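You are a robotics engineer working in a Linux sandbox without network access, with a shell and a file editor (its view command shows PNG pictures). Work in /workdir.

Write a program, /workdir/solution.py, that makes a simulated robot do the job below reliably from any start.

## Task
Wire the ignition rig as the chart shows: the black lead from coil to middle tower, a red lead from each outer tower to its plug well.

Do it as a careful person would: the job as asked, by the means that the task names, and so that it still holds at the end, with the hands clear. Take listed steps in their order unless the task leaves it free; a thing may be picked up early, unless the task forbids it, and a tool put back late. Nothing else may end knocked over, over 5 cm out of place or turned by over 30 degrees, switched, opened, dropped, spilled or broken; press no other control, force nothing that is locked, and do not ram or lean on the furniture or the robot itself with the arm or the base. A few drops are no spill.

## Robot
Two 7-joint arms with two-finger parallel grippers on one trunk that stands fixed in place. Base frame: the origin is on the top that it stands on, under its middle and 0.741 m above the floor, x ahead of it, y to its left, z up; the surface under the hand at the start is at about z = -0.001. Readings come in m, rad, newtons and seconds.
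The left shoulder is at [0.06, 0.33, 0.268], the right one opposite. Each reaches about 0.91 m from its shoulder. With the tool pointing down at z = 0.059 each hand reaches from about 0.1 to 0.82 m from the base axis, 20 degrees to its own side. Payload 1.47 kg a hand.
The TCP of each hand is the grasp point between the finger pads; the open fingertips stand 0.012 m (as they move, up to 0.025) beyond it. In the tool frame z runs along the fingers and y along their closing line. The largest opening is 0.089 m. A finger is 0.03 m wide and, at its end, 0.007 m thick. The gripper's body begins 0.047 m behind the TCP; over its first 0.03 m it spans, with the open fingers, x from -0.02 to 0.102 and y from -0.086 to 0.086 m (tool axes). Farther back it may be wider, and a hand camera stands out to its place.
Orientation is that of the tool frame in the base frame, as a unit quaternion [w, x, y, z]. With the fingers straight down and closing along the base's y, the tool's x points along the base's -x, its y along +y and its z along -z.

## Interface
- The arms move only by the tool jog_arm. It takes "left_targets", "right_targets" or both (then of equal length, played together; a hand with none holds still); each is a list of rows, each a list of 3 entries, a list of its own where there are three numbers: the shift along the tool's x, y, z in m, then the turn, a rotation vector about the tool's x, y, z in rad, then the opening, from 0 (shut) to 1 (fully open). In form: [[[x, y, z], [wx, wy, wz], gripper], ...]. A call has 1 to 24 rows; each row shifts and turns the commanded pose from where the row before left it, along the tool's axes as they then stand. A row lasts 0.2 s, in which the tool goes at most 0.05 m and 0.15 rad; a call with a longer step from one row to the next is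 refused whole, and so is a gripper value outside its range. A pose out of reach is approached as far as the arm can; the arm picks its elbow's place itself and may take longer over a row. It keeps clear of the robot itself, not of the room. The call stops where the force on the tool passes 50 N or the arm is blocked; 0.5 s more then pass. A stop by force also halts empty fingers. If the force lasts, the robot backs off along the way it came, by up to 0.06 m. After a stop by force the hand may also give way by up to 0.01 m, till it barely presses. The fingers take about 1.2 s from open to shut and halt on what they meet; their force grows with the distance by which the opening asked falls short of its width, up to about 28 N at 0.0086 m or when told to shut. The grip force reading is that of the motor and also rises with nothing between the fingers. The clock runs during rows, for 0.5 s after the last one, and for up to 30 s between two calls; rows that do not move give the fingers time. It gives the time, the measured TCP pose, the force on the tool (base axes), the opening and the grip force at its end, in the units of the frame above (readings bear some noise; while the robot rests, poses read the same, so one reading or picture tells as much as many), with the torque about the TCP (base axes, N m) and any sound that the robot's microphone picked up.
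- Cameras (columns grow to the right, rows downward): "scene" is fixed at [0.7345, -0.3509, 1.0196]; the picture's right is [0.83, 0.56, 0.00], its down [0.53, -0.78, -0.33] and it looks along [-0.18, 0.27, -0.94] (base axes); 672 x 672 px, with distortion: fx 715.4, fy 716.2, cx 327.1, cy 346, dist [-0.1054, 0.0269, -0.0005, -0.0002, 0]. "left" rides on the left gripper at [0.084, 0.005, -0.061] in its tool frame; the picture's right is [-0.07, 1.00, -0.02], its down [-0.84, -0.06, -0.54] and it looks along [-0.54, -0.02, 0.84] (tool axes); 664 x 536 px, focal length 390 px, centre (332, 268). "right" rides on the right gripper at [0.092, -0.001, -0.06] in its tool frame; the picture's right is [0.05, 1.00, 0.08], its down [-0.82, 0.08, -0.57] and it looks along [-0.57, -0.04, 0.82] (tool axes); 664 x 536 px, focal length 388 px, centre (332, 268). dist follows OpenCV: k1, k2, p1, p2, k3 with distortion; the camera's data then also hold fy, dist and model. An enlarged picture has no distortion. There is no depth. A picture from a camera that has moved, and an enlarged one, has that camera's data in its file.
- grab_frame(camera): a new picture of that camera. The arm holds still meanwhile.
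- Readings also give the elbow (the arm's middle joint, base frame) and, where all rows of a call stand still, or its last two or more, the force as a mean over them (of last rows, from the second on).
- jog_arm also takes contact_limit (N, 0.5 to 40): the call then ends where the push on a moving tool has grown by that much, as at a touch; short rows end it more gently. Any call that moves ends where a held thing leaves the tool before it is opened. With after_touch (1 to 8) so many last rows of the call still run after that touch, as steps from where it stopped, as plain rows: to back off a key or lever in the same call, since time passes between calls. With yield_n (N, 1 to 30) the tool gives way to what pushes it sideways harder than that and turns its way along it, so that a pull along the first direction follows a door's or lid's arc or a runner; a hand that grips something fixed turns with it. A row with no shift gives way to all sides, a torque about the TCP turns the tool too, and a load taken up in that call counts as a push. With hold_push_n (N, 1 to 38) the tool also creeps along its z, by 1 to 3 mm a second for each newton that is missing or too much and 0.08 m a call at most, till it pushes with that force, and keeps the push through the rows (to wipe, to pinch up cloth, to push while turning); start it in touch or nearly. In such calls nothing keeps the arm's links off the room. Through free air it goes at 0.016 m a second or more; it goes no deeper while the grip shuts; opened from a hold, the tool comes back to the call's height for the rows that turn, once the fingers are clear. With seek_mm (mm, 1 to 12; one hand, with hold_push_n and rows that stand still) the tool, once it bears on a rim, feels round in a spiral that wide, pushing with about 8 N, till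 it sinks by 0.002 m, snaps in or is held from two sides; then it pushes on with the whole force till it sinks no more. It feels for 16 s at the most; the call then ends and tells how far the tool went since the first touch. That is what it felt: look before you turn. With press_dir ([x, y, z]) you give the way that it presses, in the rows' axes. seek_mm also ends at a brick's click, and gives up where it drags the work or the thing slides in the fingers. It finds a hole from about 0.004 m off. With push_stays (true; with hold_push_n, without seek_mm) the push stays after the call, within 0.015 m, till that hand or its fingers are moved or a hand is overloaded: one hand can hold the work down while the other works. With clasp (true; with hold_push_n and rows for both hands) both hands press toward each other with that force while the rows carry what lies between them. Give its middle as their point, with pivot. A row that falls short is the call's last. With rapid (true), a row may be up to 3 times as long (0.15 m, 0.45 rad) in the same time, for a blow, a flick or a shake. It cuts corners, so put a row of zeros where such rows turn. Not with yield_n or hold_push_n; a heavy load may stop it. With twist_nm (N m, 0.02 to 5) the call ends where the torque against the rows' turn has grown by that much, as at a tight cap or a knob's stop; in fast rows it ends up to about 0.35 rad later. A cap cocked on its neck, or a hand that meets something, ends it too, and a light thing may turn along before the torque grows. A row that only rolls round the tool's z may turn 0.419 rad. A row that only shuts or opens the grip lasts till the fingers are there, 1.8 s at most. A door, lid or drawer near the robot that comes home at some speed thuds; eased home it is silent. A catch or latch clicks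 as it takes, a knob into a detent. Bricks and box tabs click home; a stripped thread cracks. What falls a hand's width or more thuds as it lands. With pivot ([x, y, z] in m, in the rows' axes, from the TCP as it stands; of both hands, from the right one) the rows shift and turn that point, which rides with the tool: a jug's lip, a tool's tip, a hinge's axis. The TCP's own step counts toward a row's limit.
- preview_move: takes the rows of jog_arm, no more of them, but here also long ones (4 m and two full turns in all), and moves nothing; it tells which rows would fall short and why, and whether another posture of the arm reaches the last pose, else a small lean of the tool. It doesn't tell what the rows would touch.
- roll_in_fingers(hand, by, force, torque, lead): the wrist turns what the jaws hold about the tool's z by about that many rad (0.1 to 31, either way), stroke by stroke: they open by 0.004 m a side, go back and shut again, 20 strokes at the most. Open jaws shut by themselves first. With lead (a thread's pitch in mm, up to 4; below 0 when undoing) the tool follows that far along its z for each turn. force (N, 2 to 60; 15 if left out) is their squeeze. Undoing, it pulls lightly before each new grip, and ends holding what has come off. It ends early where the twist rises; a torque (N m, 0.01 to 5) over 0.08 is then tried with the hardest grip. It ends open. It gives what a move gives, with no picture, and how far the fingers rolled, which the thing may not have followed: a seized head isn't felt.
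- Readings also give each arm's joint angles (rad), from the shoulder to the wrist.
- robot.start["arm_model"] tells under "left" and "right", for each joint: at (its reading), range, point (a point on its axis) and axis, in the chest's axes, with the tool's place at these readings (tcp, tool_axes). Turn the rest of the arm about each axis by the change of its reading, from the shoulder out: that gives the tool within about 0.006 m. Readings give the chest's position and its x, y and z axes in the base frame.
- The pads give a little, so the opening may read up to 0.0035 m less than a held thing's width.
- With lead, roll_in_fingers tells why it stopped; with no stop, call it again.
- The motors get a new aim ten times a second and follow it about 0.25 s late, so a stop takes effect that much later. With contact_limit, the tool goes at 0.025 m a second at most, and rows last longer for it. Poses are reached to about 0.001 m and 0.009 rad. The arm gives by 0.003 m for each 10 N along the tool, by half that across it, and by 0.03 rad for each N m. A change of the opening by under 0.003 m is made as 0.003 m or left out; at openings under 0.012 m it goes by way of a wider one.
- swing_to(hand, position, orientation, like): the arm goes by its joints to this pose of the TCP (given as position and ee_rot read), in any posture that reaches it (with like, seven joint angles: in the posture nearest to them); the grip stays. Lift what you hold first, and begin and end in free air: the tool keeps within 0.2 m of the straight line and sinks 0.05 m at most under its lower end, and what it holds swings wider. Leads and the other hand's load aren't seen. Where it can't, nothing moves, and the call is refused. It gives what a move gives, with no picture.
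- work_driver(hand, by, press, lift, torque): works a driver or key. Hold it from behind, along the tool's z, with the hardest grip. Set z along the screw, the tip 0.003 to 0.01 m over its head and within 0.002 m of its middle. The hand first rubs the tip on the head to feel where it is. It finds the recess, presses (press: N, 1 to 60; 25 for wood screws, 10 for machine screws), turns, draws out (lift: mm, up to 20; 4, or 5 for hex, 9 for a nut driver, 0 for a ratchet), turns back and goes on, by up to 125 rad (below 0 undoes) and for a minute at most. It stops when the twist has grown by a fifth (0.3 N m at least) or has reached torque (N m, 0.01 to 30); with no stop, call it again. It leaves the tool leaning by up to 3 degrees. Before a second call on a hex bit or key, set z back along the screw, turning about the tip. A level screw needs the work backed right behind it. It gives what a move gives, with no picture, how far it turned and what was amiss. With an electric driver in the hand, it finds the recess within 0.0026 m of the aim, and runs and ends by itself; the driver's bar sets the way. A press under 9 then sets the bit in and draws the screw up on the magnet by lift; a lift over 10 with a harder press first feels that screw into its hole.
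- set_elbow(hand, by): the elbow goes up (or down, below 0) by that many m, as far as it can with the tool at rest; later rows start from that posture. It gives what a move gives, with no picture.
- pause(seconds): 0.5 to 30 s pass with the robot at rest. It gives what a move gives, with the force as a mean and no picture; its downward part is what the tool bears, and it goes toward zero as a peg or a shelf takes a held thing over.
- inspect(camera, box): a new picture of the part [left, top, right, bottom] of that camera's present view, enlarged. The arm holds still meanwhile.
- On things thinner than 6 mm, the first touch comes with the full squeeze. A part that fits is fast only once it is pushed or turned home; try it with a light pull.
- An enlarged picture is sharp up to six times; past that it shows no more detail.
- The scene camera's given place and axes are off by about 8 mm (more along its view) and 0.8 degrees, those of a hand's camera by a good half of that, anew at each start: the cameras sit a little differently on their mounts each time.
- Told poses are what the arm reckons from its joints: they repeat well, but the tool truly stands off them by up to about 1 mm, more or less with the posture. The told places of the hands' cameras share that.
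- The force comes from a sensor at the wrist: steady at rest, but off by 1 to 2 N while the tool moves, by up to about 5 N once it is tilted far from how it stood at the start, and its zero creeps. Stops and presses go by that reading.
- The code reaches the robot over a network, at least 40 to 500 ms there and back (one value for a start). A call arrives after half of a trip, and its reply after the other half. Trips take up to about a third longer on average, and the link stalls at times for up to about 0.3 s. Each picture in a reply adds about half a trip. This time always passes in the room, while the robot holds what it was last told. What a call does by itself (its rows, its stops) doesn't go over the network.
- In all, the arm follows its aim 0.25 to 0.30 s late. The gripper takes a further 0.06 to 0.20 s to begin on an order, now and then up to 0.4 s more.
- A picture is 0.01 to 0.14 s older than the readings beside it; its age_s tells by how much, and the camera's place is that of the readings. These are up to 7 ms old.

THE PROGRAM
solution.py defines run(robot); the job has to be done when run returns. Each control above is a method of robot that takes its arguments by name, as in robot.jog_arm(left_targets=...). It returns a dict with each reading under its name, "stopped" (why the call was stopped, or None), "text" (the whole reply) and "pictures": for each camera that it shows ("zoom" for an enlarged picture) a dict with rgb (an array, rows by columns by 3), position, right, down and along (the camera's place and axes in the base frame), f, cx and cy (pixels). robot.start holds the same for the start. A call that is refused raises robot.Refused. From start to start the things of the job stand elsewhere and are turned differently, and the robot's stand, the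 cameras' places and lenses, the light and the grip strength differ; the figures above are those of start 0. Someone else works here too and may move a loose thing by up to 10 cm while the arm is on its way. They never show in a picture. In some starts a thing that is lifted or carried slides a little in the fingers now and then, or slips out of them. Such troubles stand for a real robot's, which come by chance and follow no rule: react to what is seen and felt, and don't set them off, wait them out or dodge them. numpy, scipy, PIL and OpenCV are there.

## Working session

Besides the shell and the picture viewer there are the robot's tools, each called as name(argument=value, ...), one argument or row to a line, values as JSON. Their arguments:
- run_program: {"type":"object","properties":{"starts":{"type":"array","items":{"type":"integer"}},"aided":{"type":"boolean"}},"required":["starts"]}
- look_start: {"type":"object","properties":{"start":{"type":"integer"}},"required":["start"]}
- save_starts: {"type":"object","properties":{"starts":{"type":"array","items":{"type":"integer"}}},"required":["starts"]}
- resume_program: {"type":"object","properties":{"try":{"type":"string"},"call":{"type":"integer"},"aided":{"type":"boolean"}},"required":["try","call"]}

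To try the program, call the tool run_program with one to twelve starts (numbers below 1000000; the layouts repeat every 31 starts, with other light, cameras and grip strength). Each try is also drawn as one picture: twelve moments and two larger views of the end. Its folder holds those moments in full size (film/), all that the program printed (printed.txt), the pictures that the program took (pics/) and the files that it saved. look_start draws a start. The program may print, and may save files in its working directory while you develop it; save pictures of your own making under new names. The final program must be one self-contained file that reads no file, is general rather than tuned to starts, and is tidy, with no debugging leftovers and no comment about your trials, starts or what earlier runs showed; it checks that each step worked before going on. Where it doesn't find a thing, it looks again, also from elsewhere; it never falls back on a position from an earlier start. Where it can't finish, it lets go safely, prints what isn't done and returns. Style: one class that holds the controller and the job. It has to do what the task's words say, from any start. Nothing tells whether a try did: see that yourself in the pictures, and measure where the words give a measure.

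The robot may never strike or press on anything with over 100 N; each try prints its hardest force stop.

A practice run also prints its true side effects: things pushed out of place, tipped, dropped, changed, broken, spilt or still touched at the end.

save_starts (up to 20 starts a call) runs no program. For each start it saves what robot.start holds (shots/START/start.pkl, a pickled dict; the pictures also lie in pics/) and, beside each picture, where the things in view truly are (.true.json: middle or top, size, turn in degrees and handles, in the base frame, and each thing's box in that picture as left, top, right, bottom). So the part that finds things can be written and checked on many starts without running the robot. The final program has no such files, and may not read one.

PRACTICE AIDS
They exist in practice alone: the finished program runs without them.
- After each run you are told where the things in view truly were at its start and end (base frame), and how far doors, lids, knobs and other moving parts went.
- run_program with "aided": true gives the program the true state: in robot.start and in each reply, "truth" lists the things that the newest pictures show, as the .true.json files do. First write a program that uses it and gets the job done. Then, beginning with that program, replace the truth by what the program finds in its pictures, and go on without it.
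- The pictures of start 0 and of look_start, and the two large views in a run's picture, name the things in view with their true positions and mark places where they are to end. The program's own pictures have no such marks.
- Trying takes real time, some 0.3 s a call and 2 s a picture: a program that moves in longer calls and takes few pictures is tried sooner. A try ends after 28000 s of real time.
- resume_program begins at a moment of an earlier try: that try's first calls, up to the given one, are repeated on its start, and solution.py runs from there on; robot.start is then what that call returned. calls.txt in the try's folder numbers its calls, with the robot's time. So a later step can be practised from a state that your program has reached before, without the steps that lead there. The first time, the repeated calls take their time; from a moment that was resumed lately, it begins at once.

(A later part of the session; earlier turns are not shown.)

View /workdir/view/m.png

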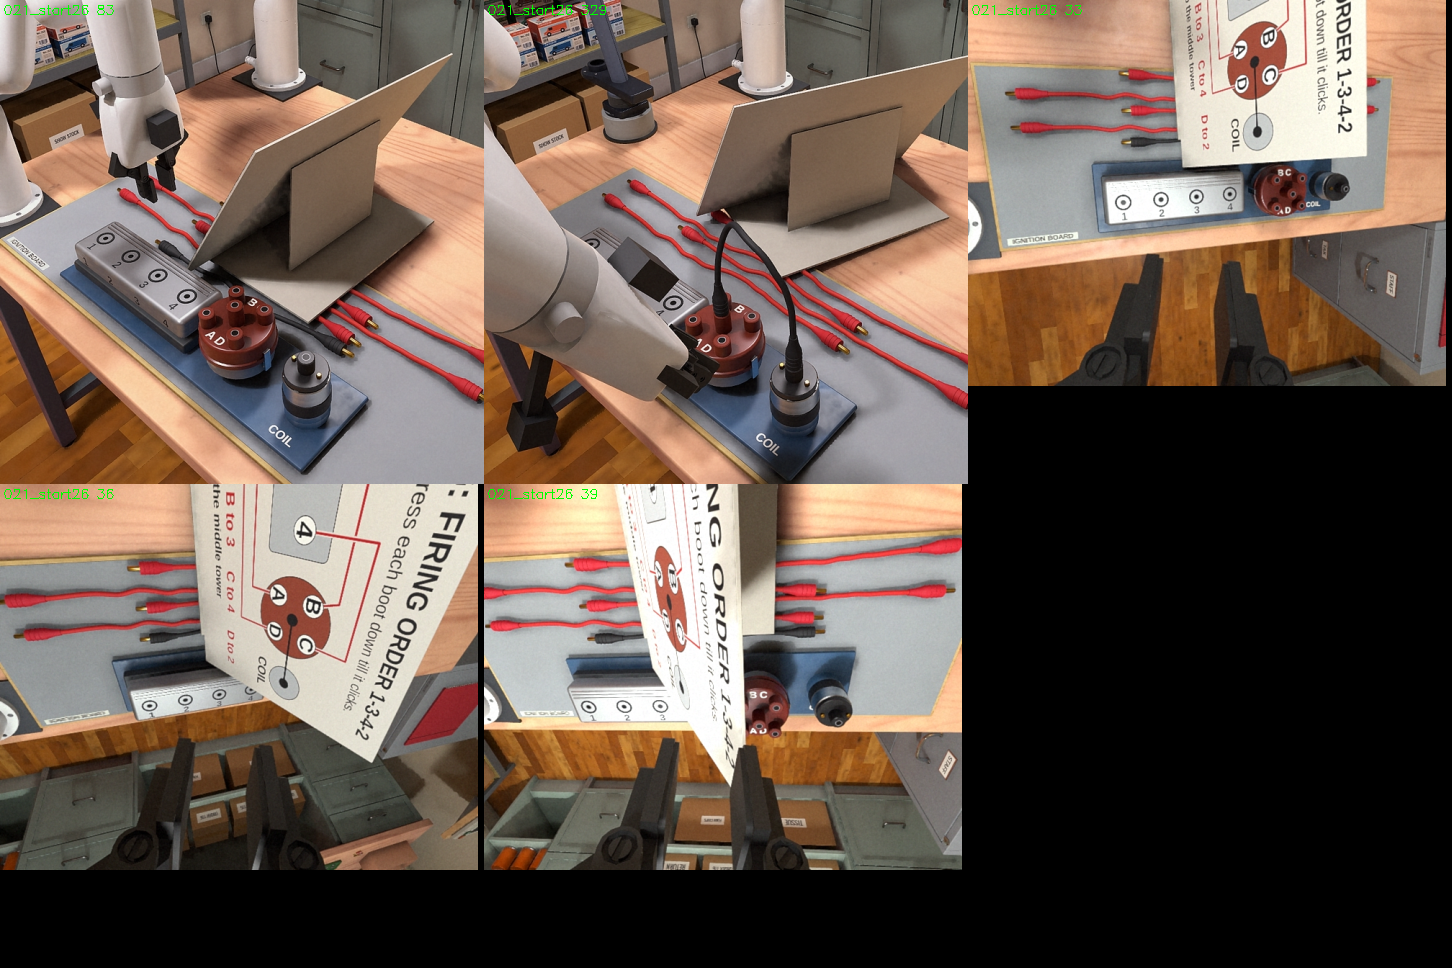

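```bash
cd /workdir && wc -l src/*.py && cat src/00_head.py src/10_control.py src/20_camera.py
```

```text
  182 src/00_head.py
  236 src/10_control.py
   89 src/20_camera.py
  133 src/30_rig.py
   71 src/35_chart.py
  176 src/40_boots.py
  159 src/50_leads.py
  173 src/60_plan.py
  139 src/70_act.py
   49 src/80_job.py
 1407 total
"""Wire the ignition rig: the black lead from coil to middle tower, then the red leads by the chart.

Each boot is found in 3D with a hand camera, gripped with the hand leaning, turned pin down
and pressed home till it clicks. Lengths are in metres, in the base frame unless said otherwise.
"""
import itertools
from types import SimpleNamespace as Record

import cv2
import numpy as np
from scipy.optimize import least_squares, linear_sum_assignment
from scipy.spatial import cKDTree
from scipy.spatial.transform import Rotation

UP = np.array([0.0, 0.0, 1.0])
HANDS = ("left", "right")
STILL = (np.zeros(3), np.zeros(3))

# The rig's own frame: origin under its middle on the board, x toward the coil, z up.
SOCKETS = {
    "1": (-0.190, 0.0, 0.064), "2": (-0.130, 0.0, 0.064),
    "3": (-0.070, 0.0, 0.064), "4": (-0.010, 0.0, 0.064),
    "A": (0.061, -0.024, 0.102), "B": (0.061, 0.024, 0.102),
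    "C": (0.109, 0.024, 0.102), "D": (0.109, -0.024, 0.102),
    "middle": (0.085, 0.0, 0.112), "coil": (0.195, 0.0, 0.106),
}
SURVEYS = [  # sets of places from which the leads are looked at
    [(-0.16, 0.08, 0.52), (-0.13, 0.35, 0.40), (0.13, 0.35, 0.40), (0.16, 0.08, 0.52)],
    [(0.35, 0.15, 0.42), (0.25, -0.25, 0.44), (-0.10, -0.25, 0.44), (-0.35, 0.15, 0.42)],
]
BOARD, BOARD_THICKNESS = np.array([(-0.400, -0.080), (0.400, 0.224)]), 0.008  # two opposite corners
RIG_BOXES = [(0.0, 0.240, 0.062, 0.010), (-0.100, 0.123, 0.036, 0.064)]  # x, half x, half y, top
RIG_DRUMS = [(0.085, 0.0, 0.049, 0.085), (0.195, 0.0, 0.027, 0.094)]  # x, y, radius, top

# The chart's sheet leans back. Marks on it: to the right of its drawn disc's middle, and above that.
SHEET_AXES = np.array([(1.0, 0.0, 0.0), (0.0, 0.5, 0.866)])
SHEET = np.array([(-0.286, -0.162), (0.134, 0.135)])  # two opposite corners
CHART_PRINT = [  # rounded boxes: middle, half sizes, radius, darkness
    (0, 0, 0, 0, 0.048, 1.0), (0.092, 0, 0, 0, 0.008, 1.2), (-0.167, -0.006, 0.097, 0.032, 0.004, 0.2),
    *[(u, v, 0, 0, 0.012, -0.7) for u in (-0.023, 0.023) for v in (-0.023, 0.023)],
    (-0.080, 0.114, 0.188, 0.008, 0, 0.55), (-0.092, 0.090, 0.176, 0.005, 0, 0.35),
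    (-0.129, -0.123, 0.138, 0.006, 0, 0.45)]
WELL_NUMBERS = [(-0.2436 + 0.0504 * k, 0.0) for k in range(4)]  # 1 to 4 in the drawing
RED_FIGURES = [(-0.1524 + 0.085 * k, -0.101) for k in range(4)]  # what follows "A to" ... "D to"
CHART_PRINT += [(u, v, 0.004, 0.009, 0, 0.5) for u, v in WELL_NUMBERS + RED_FIGURES]

# A boot is given by the middle of its face and by the axis along which its pin points.
PIN_LENGTH, PIN_RADIUS = 0.016, 0.0034
BARREL_LENGTH, BARREL_RADIUS = 0.024, 0.0085
BOOT_LENGTH = 0.044
OUTLINE = np.array(  # along the axis, sideways, toward the outline's top; outward along, sideways
    [(s / 1000, side * across / 1000, front / 1000, ahead, side * (1 - ahead))
     for side in (-1, 1) for s, across, front, ahead in [
         (16, 0.5, 2.35, 1), (16, 1.4, 1.95, 1), (13.5, 3.4, 0, 0), (11.5, 3.4, 0, 0), (9.5, 3.4, 0, 0),
         (7, 3.4, 0, 0), (4.5, 3.4, 0, 0), (2, 3.4, 0, 0), (0, 0.6, -3.35, 1), (0, 1.8, -2.9, 1),
         (0, 0.6, 8.5, 1), (0, 2.0, 8.25, 1), (0, 4.6, 7.15, 1), (0, 5.9, 6.1, 1), (0, 7.0, 4.8, 1),
         (0, 7.7, 3.6, 1), (-1.5, 8.5, 0, 0), (-4, 8.5, 0, 0), (-9, 8.5, 0, 0), (-15, 8.5, 0, 0),
         (-21.5, 8.5, 0, 0), (-27, 7.35, 0, 0), (-31, 6.4, 0, 0), (-35, 5.45, 0, 0), (-39, 4.95, 0, 0),
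         (-42, 4.7, 0, 0)]])
ON_PIN, AT_PIN_TIP = OUTLINE[:, 0] > 0, OUTLINE[:, 0] > 0.015
AT_PIN_FOOT = (OUTLINE[:, 0] == 0) & (abs(OUTLINE[:, 1]) < PIN_RADIUS)
ANY_WAY = np.diag([0.004] * 3 + [0.15] * 3)  # how far a roughly found boot may be shifted and tilted
IN_FINGERS = np.array([  # the same for a held one, in its own axes
    (0.001, 0, 0, 0, 0, 0), (0, 0.0007, 0, 0, 0, 0), (0, 0, 0.003, 0, 0, 0),
    (0.0015, 0, 0, 0.1, 0, 0), (0, 0, 0, 0, 0.02, 0)])
COLOURS = ("red", "black")
CABLE_RADIUS = 0.0035
CABLE_LENGTH = {"black": 0.261, "red": 0.424}

# The hand, in the tool frame.
WIDE, OPEN, NARROW, SHUT = 0.033, 0.025, 0.021, 0.0
FULL_OPENING = 0.089
FINGER = np.array([(x, y, z) for x in (-0.016, 0.016)  # a hull round a finger, y from its pad
                   for y, z in [(-0.0007, 0.026), (0.013, 0.026), (0.036, -0.035), (-0.0007, -0.035)]])
FINGER_WIDTH = 0.03
FINGER_CORNER = np.array([-FINGER_WIDTH / 2, 0.0, 0.0247])
HAND_BALLS = np.array(  # x, y, z, radius
    [(x, side * y, z, radius) for side in (-1, 1) for x, y, z, radius in [
        (-0.0125, 0.0165, 0.0222, 0.0035), (0.0, 0.016, 0.021, 0.004),
        (0.0125, 0.0165, 0.0222, 0.0035), (-0.007, 0.018, 0.006, 0.008),
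        (0.007, 0.018, 0.006, 0.008), (0.0, 0.018, -0.010, 0.014), (0.0, 0.026, -0.026, 0.014),
        (0.0, 0.044, -0.040, 0.009), (0.0, 0.056, -0.044, 0.008), (-0.008, 0.040, -0.058, 0.012),
        (0.008, 0.040, -0.058, 0.012), (0.0, 0.026, -0.078, 0.028), (0.0, 0.020, -0.102, 0.034),
        (0.0, 0.014, -0.130, 0.039)]]
    + [(0.0, 0.0, -0.068, 0.024), (-0.038, 0.0, -0.102, 0.025), (0.065, 0.0, -0.108, 0.016),
       (0.0, 0.0, -0.165, 0.045), (0.0, 0.0, -0.210, 0.046), (0.0, 0.0, -0.255, 0.052)])
# A grip: the pin's lean from the tool's x toward its z, how far the fingers pass the boot's axis,
# and how far its face stands ahead of them.
GRIPS = np.array([*itertools.product((0.1, 0.35, 0.6, 0.8, 1.0), (0.005, 0.007, 0.013), (0.004,)),
                  *itertools.product((0.6, 0.8, 1.0), (0.005, 0.007), (-0.005,))])
OVER_LOOPS = 0.38  # at this height the hand is clear of all that stands on the rig
STAND_OFF = 0.06  # the hand comes at a boot from this far back
HOVER = 0.028  # a carried boot's face stops this high over its socket
ON_RIM = 0.0135  # a pushed boot whose face stays higher than this has missed the hole
RIM_PUSH, FULL_PUSH = 5.5, 41.0  # newtons
STIFFNESS = 3300.0  # of the arm, in newtons a metre
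PROBES = [(0, 0)] + [(radius, first + k * np.pi / 3)  # where the hole is felt for: how far off, which way
                     for radius, first in [(0.0018, 0), (0.0031, np.pi / 6), (0.0038, 0)]
                     for k in (0, 3, 1, 4, 2, 5)]

# The numbers that make a plan, each with its least and greatest value and its usual change.
DRAFT = np.array(
    [(0, 99, 0), (0.02, 1.05, 0.12), (0.004, 0.014, 0.0012), (-0.006, 0.006, 0.002)]  # choice, grip
    + [(-9, 9, 0.1), (-9, 12, 0.15), (0.035, 0.2, 0.02)]  # hand at boot, at socket; last height
    + 2 * [(-2, 2, 0.04), (-2, 2, 0.04), (0.11, 0.4, 0.025), (0, 1, 0.2), (0, 1, 0.2)]  # way points
    + 7 * [(-4, 4, 0.35)])  # the first posture
# A carry in steps, as weights of its key points: where the boot is, how far it has swung and spun.
ROUTE_STEPS = np.maximum(1 - abs(np.r_[0, np.linspace(1, 4, 16), 4.5, 5, 6][:, None] - np.arange(7)), 0)
SEED_LOW = np.array([-1.0, -0.6, -0.9, 1.0, -2.8, -1.0, -2.8])  # postures with the elbow up
SEED_HIGH = np.array([1.4, 0.8, 0.9, 2.6, 2.8, 2.0, 2.8])


def unit(v):
    return v / np.maximum(np.linalg.norm(v, axis=-1, keepdims=True), 1e-12)


def length(v):
    return np.linalg.norm(v, axis=-1)


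def turn(rotvec):
    """Rotation matrices for rotation vectors of any batch shape."""
    rotvec = np.asarray(rotvec, float)
    return Rotation.from_rotvec(rotvec.reshape(-1, 3)).as_matrix().reshape(rotvec.shape + (3,))


def turn_between(a, b):
    """The least rotation vector that takes direction a to direction b."""
    axis = np.cross(a, b)
    return unit(axis) * np.arctan2(length(axis), np.sum(a * b, axis=-1))[..., None]


def bearing(v):
    return np.arctan2(v[..., 1], v[..., 0])


def level(angle):
    """Level unit vectors with these bearings."""
    return np.stack([np.cos(angle), np.sin(angle), np.zeros_like(angle)], axis=-1)


def all_round(count):
    """Directions spread evenly over the sphere."""
    z = np.linspace(-1, 1, count)[:, None]
    return level(2.39996 * np.arange(count)) * np.sqrt(1 - z ** 2) + z * UP


def disc(radius):
    return cv2.getStructuringElement(cv2.MORPH_ELLIPSE, (2 * radius + 1, 2 * radius + 1))


def wrapped(angle):
    return (angle + np.pi) % (2 * np.pi) - np.pi


def excess(value, limit):
    return np.maximum(value - limit, 0)


class IgnitionJob:
    """The robot's controller and the job. A step that fails raises RuntimeError."""

    def __init__(self, robot):
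        self.robot = robot
        self.now = dict(robot.start)
        self.random = np.random.default_rng(0)
        self.hand = "right"
        self.opening = dict.fromkeys(HANDS, FULL_OPENING)
        self.mount, self.mount_error = {}, {}
        for self.hand in HANDS:
            place, axes = self.pose()
            view = self.as_view(robot.start["pictures"][self.hand])
            self.mount[self.hand] = (axes.T @ (view.origin - place), axes.T @ view.axes)
        self.rig_origin, self.rig_axes = np.zeros(3), np.eye(3)
        self.grey = {}  # the board's colour in each hand's camera
        self.wiring = []  # for each lead, in the order of the work: colour, socket, socket
        self.loose = np.zeros((0, 3))  # where boots lay before the present lead was taken up
        self.plugged = {}  # socket -> colour of the boot in it
        self.arches = {}  # first socket of a lead -> points along its cable
        self.views = []  # of the latest survey
        self.chart = np.zeros((0, 3))  # points on the chart and its stand

    # ---------------------------------------------------------------- moving the arm

    def call(self, control, **arguments):
        reply = getattr(self.robot, control)(**arguments)
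        self.now.update(reply)
        return reply

    def reading(self, name):
        return np.array(self.now[f"{self.hand}_{name}"], float)

    def pose(self):
        quaternion = np.roll(self.reading("ee_rot"), -1)
        return self.reading("position"), Rotation.from_quat(quaternion).as_matrix()

    def jog(self, steps, control="jog_arm", **options):
        """Send (shift, turn) steps in the tool's axes, with the opening that is set."""
        grip = self.opening[self.hand] / FULL_OPENING
        rows = [[[*map(float, shift)], [*map(float, spin)], grip] for shift, spin in steps]
        for first in range(0, len(rows), 24):
            reply = self.call(control, **{f"{self.hand}_targets": rows[first:first + 24]}, **options)
            if reply["stopped"]:
                break
        return reply

        self.opening[self.hand] = opening
        self.jog([STILL])

    def steps_through(self, poses, pace, turn_pace):
        place, axes = self.pose()
        steps = []
        for goal, goal_axes in poses:
            spin = Rotation.from_matrix(axes.T @ goal_axes).as_rotvec()
            count = int(max(length(goal - place) / pace, length(spin) / turn_pace)) + 1
            steps += [((axes @ turn(spin * k / count)).T @ (goal - place) / count, spin / count)
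                      for k in range(count)]
            place, axes = goal, goal_axes
        return steps

    def follow(self, poses, pace=0.04, **options):
        """Go through the poses on straight lines; tell whether the last one was reached."""
        reply = self.jog(self.steps_through(poses, pace, 0.145) + [STILL], **options)
        (place, axes), (goal, goal_axes) = self.pose(), poses[-1]
        return not reply["stopped"] and length(place - goal) < 0.006 and abs(axes - goal_axes).max() < 0.06

    def can_follow(self, poses):
        reply = self.jog(self.steps_through(poses, np.inf, np.inf), "preview_move")
        return not str(reply.get(f"{self.hand} hand would fall short")).startswith("row")

    def raised(self, joints, height):
        """The clearest straight way up from a posture to a height: where it ends, and its cost."""
        places, axes, pivots, _ = self.forward(joints[None])
        rise = excess(height, places[0, 2])
        drifts = np.vstack([(pivots[0, 0] - places[0]) * [1, 1, 0], level(np.arange(6) * np.pi / 3)])
        paths = places + np.linspace(0, rise * (UP + 0.6 * drifts), 8, axis=1)
        postures, misses = self.track(np.tile(joints, (7, 1)), paths, np.tile(axes, (7, 8, 1, 1)))
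        costs = (100 * misses.max(1) + 0.1 * self.strain(postures[:, -1])
                 + self.risk(postures.reshape(-1, 7)).reshape(misses.shape).sum(1))
        best = costs.argmin()
        return Record(pose=(paths[best, -1], axes[0]), joints=postures[best, -1], rise=rise, cost=costs[best])

    def travel(self, joints):
        """Swing through free air to a posture, going as high as it takes to clear the room."""
        routes = []
        for height in (0.0, 0.30, OVER_LOOPS, OVER_LOOPS + 0.08):
            start, end = self.raised(self.reading("joint angles"), height), self.raised(joints, height)
            swing = np.linspace(start.joints, end.joints, 25)
            if height >= OVER_LOOPS or self.posture_clearance(swing).min() > 0.025:
                routes.append((height + start.cost + self.risk(swing).sum() + end.cost, start, end))
        for _, start, end in sorted(routes, key=lambda route: route[0]):
            if length(self.pose()[0] - start.pose[0]) > 0.01 and not self.follow([start.pose]):
                continue
            place, axes = end.pose
            orientation = np.roll(Rotation.from_matrix(axes).as_quat(), 1)
            try:
                reply = self.call("swing_to", hand=self.hand, position=place.tolist(),
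                                  orientation=orientation.tolist(), like=end.joints.tolist())
            except self.robot.Refused:
                continue
            return not reply["stopped"] and self.follow([(self.forward(joints[None])[0][0], axes)])
        return False

    def park(self):
        """Bring the hand up and back to its own shoulder's side."""
        side = 1 if self.hand == "left" else -1
        self.follow([self.raised(self.reading("joint angles"), OVER_LOOPS).pose])
        place, axes = np.array([0.25, side * 0.30, 0.40]), np.diag([-1.0, 1.0, -1.0])
        spins = turn(np.linspace(0, 2 * np.pi, 8, endpoint=False)[:, None] * UP) @ axes
        joints = self.best_posture(np.tile(place, (8, 1)), spins)
        return joints is not None and self.travel(joints)

    # ---------------------------------------------------------------- kinematics

    def forward(self, joints):
        """Tool places, tool axes, joint points and joint axes for a batch of postures."""
        model = self.robot.start["arm_model"][self.hand]
        axes, shift = np.tile(np.eye(3), (len(joints), 1, 1)), np.array(self.now["chest position"])
        pivots, hinges = [], []
        for angle, point, hinge in zip((joints - model["at"]).T, np.array(model["point"]),
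                                       unit(np.array(model["axis"]))):
            pivots.append(axes @ point + shift)
            hinges.append(axes @ hinge)
            axes = axes @ turn(angle[:, None] * hinge)
            shift = pivots[-1] - axes @ point
        tool = Rotation.from_matrix(np.transpose(model["tool_axes"])).as_matrix()
        return axes @ model["tcp"] + shift, axes @ tool, np.stack(pivots, 1), np.stack(hinges, 1)

    def solve(self, joints, places, axes, rounds):
        """Move postures toward poses with the least joint motion, as the arm itself does."""
        low, high = np.transpose(self.robot.start["arm_model"][self.hand]["range"])
        for _ in range(rounds):
            at, at_axes, pivots, hinges = self.forward(joints)
            spin = Rotation.from_matrix(axes @ at_axes.transpose(0, 2, 1)).as_rotvec()
            error = np.hstack([places - at, 0.3 * spin])
            jacobian = np.concatenate([np.cross(hinges, at[:, None] - pivots), 0.3 * hinges], 2)
            normal = jacobian.transpose(0, 2, 1) @ jacobian + 1e-4 * np.eye(6)
            step = (jacobian @ np.linalg.solve(normal, error[..., None]))[..., 0]
            step /= np.maximum(1, np.abs(step).max(1, keepdims=True) / 0.5)
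            joints = np.clip(joints + step, low + 0.05, high - 0.05)
        return joints, length(error)

    def seek_postures(self, places, axes, seeds):
        """Postures that reach the poses, each with the index of its pose."""
        index = np.repeat(np.arange(len(places)), seeds)
        joints = self.random.uniform(SEED_LOW, SEED_HIGH, (len(index), 7))
        joints[::seeds] = self.reading("joint angles")
        joints, miss = self.solve(joints, places[index], axes[index], 25)
        return joints[miss < 5e-4], index[miss < 5e-4]

    def track(self, joints, places, axes):
        """The postures that the arm takes along each path, and by how much it falls short."""
        postures, misses = [], []
        for k in range(places.shape[1]):
            joints, miss = self.solve(joints, places[:, k], axes[:, k], 4)
            postures.append(joints)
            misses.append(miss)
        return np.stack(postures, 1), np.stack(misses, 1)

    def strain(self, joints):
        """How ill postures suit the arm: joints near their ends, stretched out, elbow low."""
        low, high = np.transpose(self.robot.start["arm_model"][self.hand]["range"])
        room = np.minimum(joints - low, high - joints)
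        elbow = self.forward(joints)[2][:, 3, 2]
        return (40 * (np.maximum(0.4 - room, 0) ** 2).sum(1) + 8 * np.maximum(0.33 - elbow, 0)
                + 15 * (excess([-1.0, 0.85, -1.0], joints[:, 1::2]) ** 2).sum(1)
                + 0.5 * excess(abs(joints[:, 2]), 1.2))

    def best_posture(self, places, axes, extra=0.0):
        """The handiest clear posture for any one of the poses, or None."""
        joints, index = self.seek_postures(places, axes, 12)
        if not len(joints):
            return None
        room = self.posture_clearance(joints).min(0)
        cost = (self.strain(joints) + 0.25 * length(joints - self.reading("joint angles"))
                + 60 * excess(0.05, room) + np.broadcast_to(extra, len(places))[index] + 1000 * (room < 0.025))
        return joints[cost.argmin()] if cost.min() < 1000 else None

    # ---------------------------------------------------------------- the room

    def from_rig(self, points):
        return np.asarray(points) @ self.rig_axes.T + self.rig_origin

    def to_rig(self, points):
        return (points - self.rig_origin) @ self.rig_axes

    def socket(self, name):
        return self.from_rig(SOCKETS[name])

    def height(self, points):
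        """Over the board, or beside that over the table."""
        local = self.to_rig(points)
        beside = np.maximum(BOARD[0] - local[..., :2], local[..., :2] - BOARD[1]).max(-1)
        return local[..., 2] + np.clip(beside - 0.004, 0, BOARD_THICKNESS)

    def rig_distance(self, points):
        """Signed distance from the rig and the boots that stand in it."""
        x, y, z = np.moveaxis(self.to_rig(points), -1, 0)
        drums = RIG_DRUMS + [(a, b, 0.009, top + BARREL_LENGTH * (name in self.plugged))
                             for name, (a, b, top) in SOCKETS.items()]
        drums += [(*SOCKETS[name][:2], 0.006, SOCKETS[name][2] + BOOT_LENGTH) for name in self.plugged]
        solids = [(np.hypot(x - a, y - b) - radius, z - top) for a, b, radius, top in drums]
        solids += [(np.maximum(abs(x - a) - half_x, abs(y) - half_y), z - top)
                   for a, half_x, half_y, top in RIG_BOXES]
        return np.min([np.where((beside > 0) & (above > 0), np.hypot(beside, above),
                                np.maximum(beside, above)) for beside, above in solids], axis=0)

    @staticmethod
    def cloud_distance(cloud, points, limit):
        distance = np.full(points.shape[:-1], limit)
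        if len(cloud):
            near = ((points > cloud.min(0) - limit) & (points < cloud.max(0) + limit)).all(-1)
            distance[near] = cKDTree(cloud).query(points[near], eps=0.05, distance_upper_bound=limit)[0]
        return np.minimum(distance, limit)

    def clearance(self, points, radii, own=None):
        """The room between balls and what is rigid, and between them and the cables' loops."""
        limit = np.max(radii) + 0.04
        trunk = np.hypot(points[..., 0], points[..., 1]) - 0.06
        chart = self.cloud_distance(self.chart, points, limit + 0.03) - 0.02
        hard = np.min([self.height(points), trunk, chart], axis=0)
        _, across, height = np.moveaxis(self.to_rig(points), -1, 0)
        near = np.maximum(abs(across) - 0.11, height - 0.21) < radii
        hard[near] = np.minimum(hard[near], self.rig_distance(points[near]))
        loops = [np.linspace(arch, arch[::-1], 14)[:7].reshape(-1, 3)
                 for name, arch in self.arches.items() if name != own]
        soft = self.cloud_distance(np.vstack([np.zeros((0, 3)), *loops]), points, limit)
        return np.array([hard - radii, soft - radii - CABLE_RADIUS])

    def hand_balls(self, places, axes):
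        lens, lens_axes = self.mount[self.hand]
        balls = np.vstack([HAND_BALLS, [*(lens - 0.016 * lens_axes[:, 2]), 0.022]])
        return places[..., None, :] + balls[:, :3] @ np.swapaxes(axes, -1, -2), balls[:, 3]

    def arm_balls(self, joints):
        pivots = self.forward(joints)[2]
        return np.linspace(pivots[:, 3], pivots[:, 5], 6, axis=1), 0.065

    def posture_clearance(self, joints):
        return np.minimum(self.clearance(*self.hand_balls(*self.forward(joints)[:2])).min(-1),
                          self.clearance(*self.arm_balls(joints)).min(-1))

    def risk(self, joints):
        hard, soft = self.posture_clearance(joints)
        return 40 * excess(0.04, hard) + 10 * excess(0.03, soft) + 200 * excess(0.005, soft)

    def crowding(self, points, radii, wanted, own=None):
        """The cost of sets of balls that have less room than wanted."""
        hard, soft = self.clearance(points, radii, own)
        lack, caught = excess(1, hard / wanted).max(-1), excess(0.006, soft).max(-1)
        return 3 * lack + 60 * np.log1p(excess(lack, 0.5)) + 60 * caught + 500 * excess(caught, 0.022)

    def hand_crowding(self, places, axes, own=None, margin=0.0015):
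        """The farther a part of the hand is from the fingertips, the more room it is given."""
        points, radii = self.hand_balls(places, axes)
        behind = 0.022 - self.hand_balls(np.zeros(3), np.eye(3))[0][:, 2]
        return self.crowding(points, radii, np.minimum(margin + 0.15 * behind, 0.03), own)
    # ---------------------------------------------------------------- cameras

    @staticmethod
    def as_view(picture):
        axes = np.column_stack([picture["right"], picture["down"], picture["along"]])
        return Record(rgb=np.asarray(picture["rgb"]), origin=np.array(picture["position"], float),
                      axes=Rotation.from_matrix(axes).as_matrix(), bend=picture.get("dist"),
                      focal=np.array([picture["f"], picture.get("fy") or picture["f"]]),
                      centre=np.array([picture["cx"], picture["cy"]]) - 0.5)

    @staticmethod
    def corrected(view, error):
        """The view with its camera shifted and turned, in the camera's own axes."""
        return Record(**{**vars(view), "origin": view.origin + view.axes @ error[:3],
                         "axes": view.axes @ turn(error[3:])})

    @staticmethod
    def project(view, points):
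        """Pixels and depths of points; what lies far outside the view lands off the picture."""
        local = (points - view.origin) @ view.axes
        depth = np.maximum(local[..., 2], 1e-4)
        flat = np.clip(local[..., :2] / depth[..., None], -1.5, 1.5)
        if view.bend is not None:
            square = (flat ** 2).sum(-1, keepdims=True)
            flat = flat * (1 + view.bend[0] * square + view.bend[1] * square ** 2)
        return view.centre + view.focal * flat, depth

    @staticmethod
    def rays(view, pixels):
        """Directions through pixels of a view without distortion, scaled to a depth of one."""
        flat = (pixels - view.centre) / view.focal
        return np.concatenate([flat, np.ones_like(flat[..., :1])], -1) @ view.axes.T

    @staticmethod
    def in_picture(view, pixels, margin=0):
        size = np.array(view.rgb.shape[1::-1]) - 1
        return ((pixels >= margin) & (pixels <= size - margin)).all(-1)

    @staticmethod
    def sample(image, pixels):
        """Interpolated values of an image at pixels of any batch shape; zero outside it."""
        flat = pixels.reshape(-1, 2).astype(np.float32)
        grid = np.vstack([flat, np.zeros((1024 - len(flat) % 1024, 2), np.float32)])
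        values = cv2.remap(image, grid.reshape(-1, 1024, 2), None, cv2.INTER_LINEAR)
        return values.reshape(len(grid), -1)[:len(flat)].reshape(pixels.shape[:-1] + image.shape[2:])

    def picture(self, around=None, span=0.1):
        """A view from the hand; with around, one enlarged to about that span round that point."""
        if around is None:
            picture = self.call("grab_frame", camera=self.hand)["pictures"][self.hand]
        else:
            (place, axes), (lens, lens_axes) = self.pose(), self.mount[self.hand]
            whole = self.as_view(self.robot.start["pictures"][self.hand])
            whole.origin, whole.axes = place + axes @ lens, axes @ lens_axes
            pixel, depth = self.project(whole, around)
            size = np.array(whole.rgb.shape[1::-1])
            half = size / 2 * np.clip(span * whole.focal[1] / depth / size[1], 1 / 6, 1)
            pixel = np.clip(pixel, half, size - half)
            box = np.r_[pixel - half, pixel + half].round().astype(int).tolist()
            picture = self.call("inspect", camera=self.hand, box=box)["pictures"]["zoom"]
        return self.corrected(self.as_view(picture), self.mount_error.get(self.hand, np.zeros(6)))

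    def past_fingers(self, view):
        """A map of a fresh view: zero where a finger may show in it, one elsewhere."""
        clear, (place, axes) = np.ones(view.rgb.shape[:2], np.float32), self.pose()
        for side in (-1, 1):
            finger = (FINGER + [0, self.reading("grip_width") / 2, 0]) * [1, side, 1]
            corners = self.project(view, place + finger @ axes.T)[0]
            cv2.fillConvexPoly(clear, cv2.convexHull(np.int32(corners)), 0)
        return clear

    def look(self, target, eye, wide=np.zeros(3)):
        """A view of a point from as near to the eye as the arm gets, its rows along wide; or None."""
        lens, lens_axes = self.mount[self.hand]
        above_shoulder = self.forward(self.reading("joint angles")[None])[2][0, 0] + [0.3, 0, 0.2]
        places, axes, extra = [], [], []
        for share, roll in itertools.product((0, 0.2, 0.4, 0.7), np.arange(12) * np.pi / 6):
            origin = eye + share * (above_shoulder - eye)
            camera = turn(turn_between(-UP, unit(target - origin))) @ np.diag([1.0, -1.0, -1.0])
            tool = camera @ turn(roll * UP) @ turn([-0.12, 0, 0]) @ lens_axes.T
            places.append(origin - tool @ lens)
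            axes.append(tool)
            extra.append(20 * length(origin - eye) + 1 + tool[2, 2] - 3 * abs(tool[:, 1] @ wide))
        for _ in range(2):
            joints = self.best_posture(np.array(places), np.array(axes), np.array(extra))
            if joints is not None and self.travel(joints):
                return self.picture()
        return None
```

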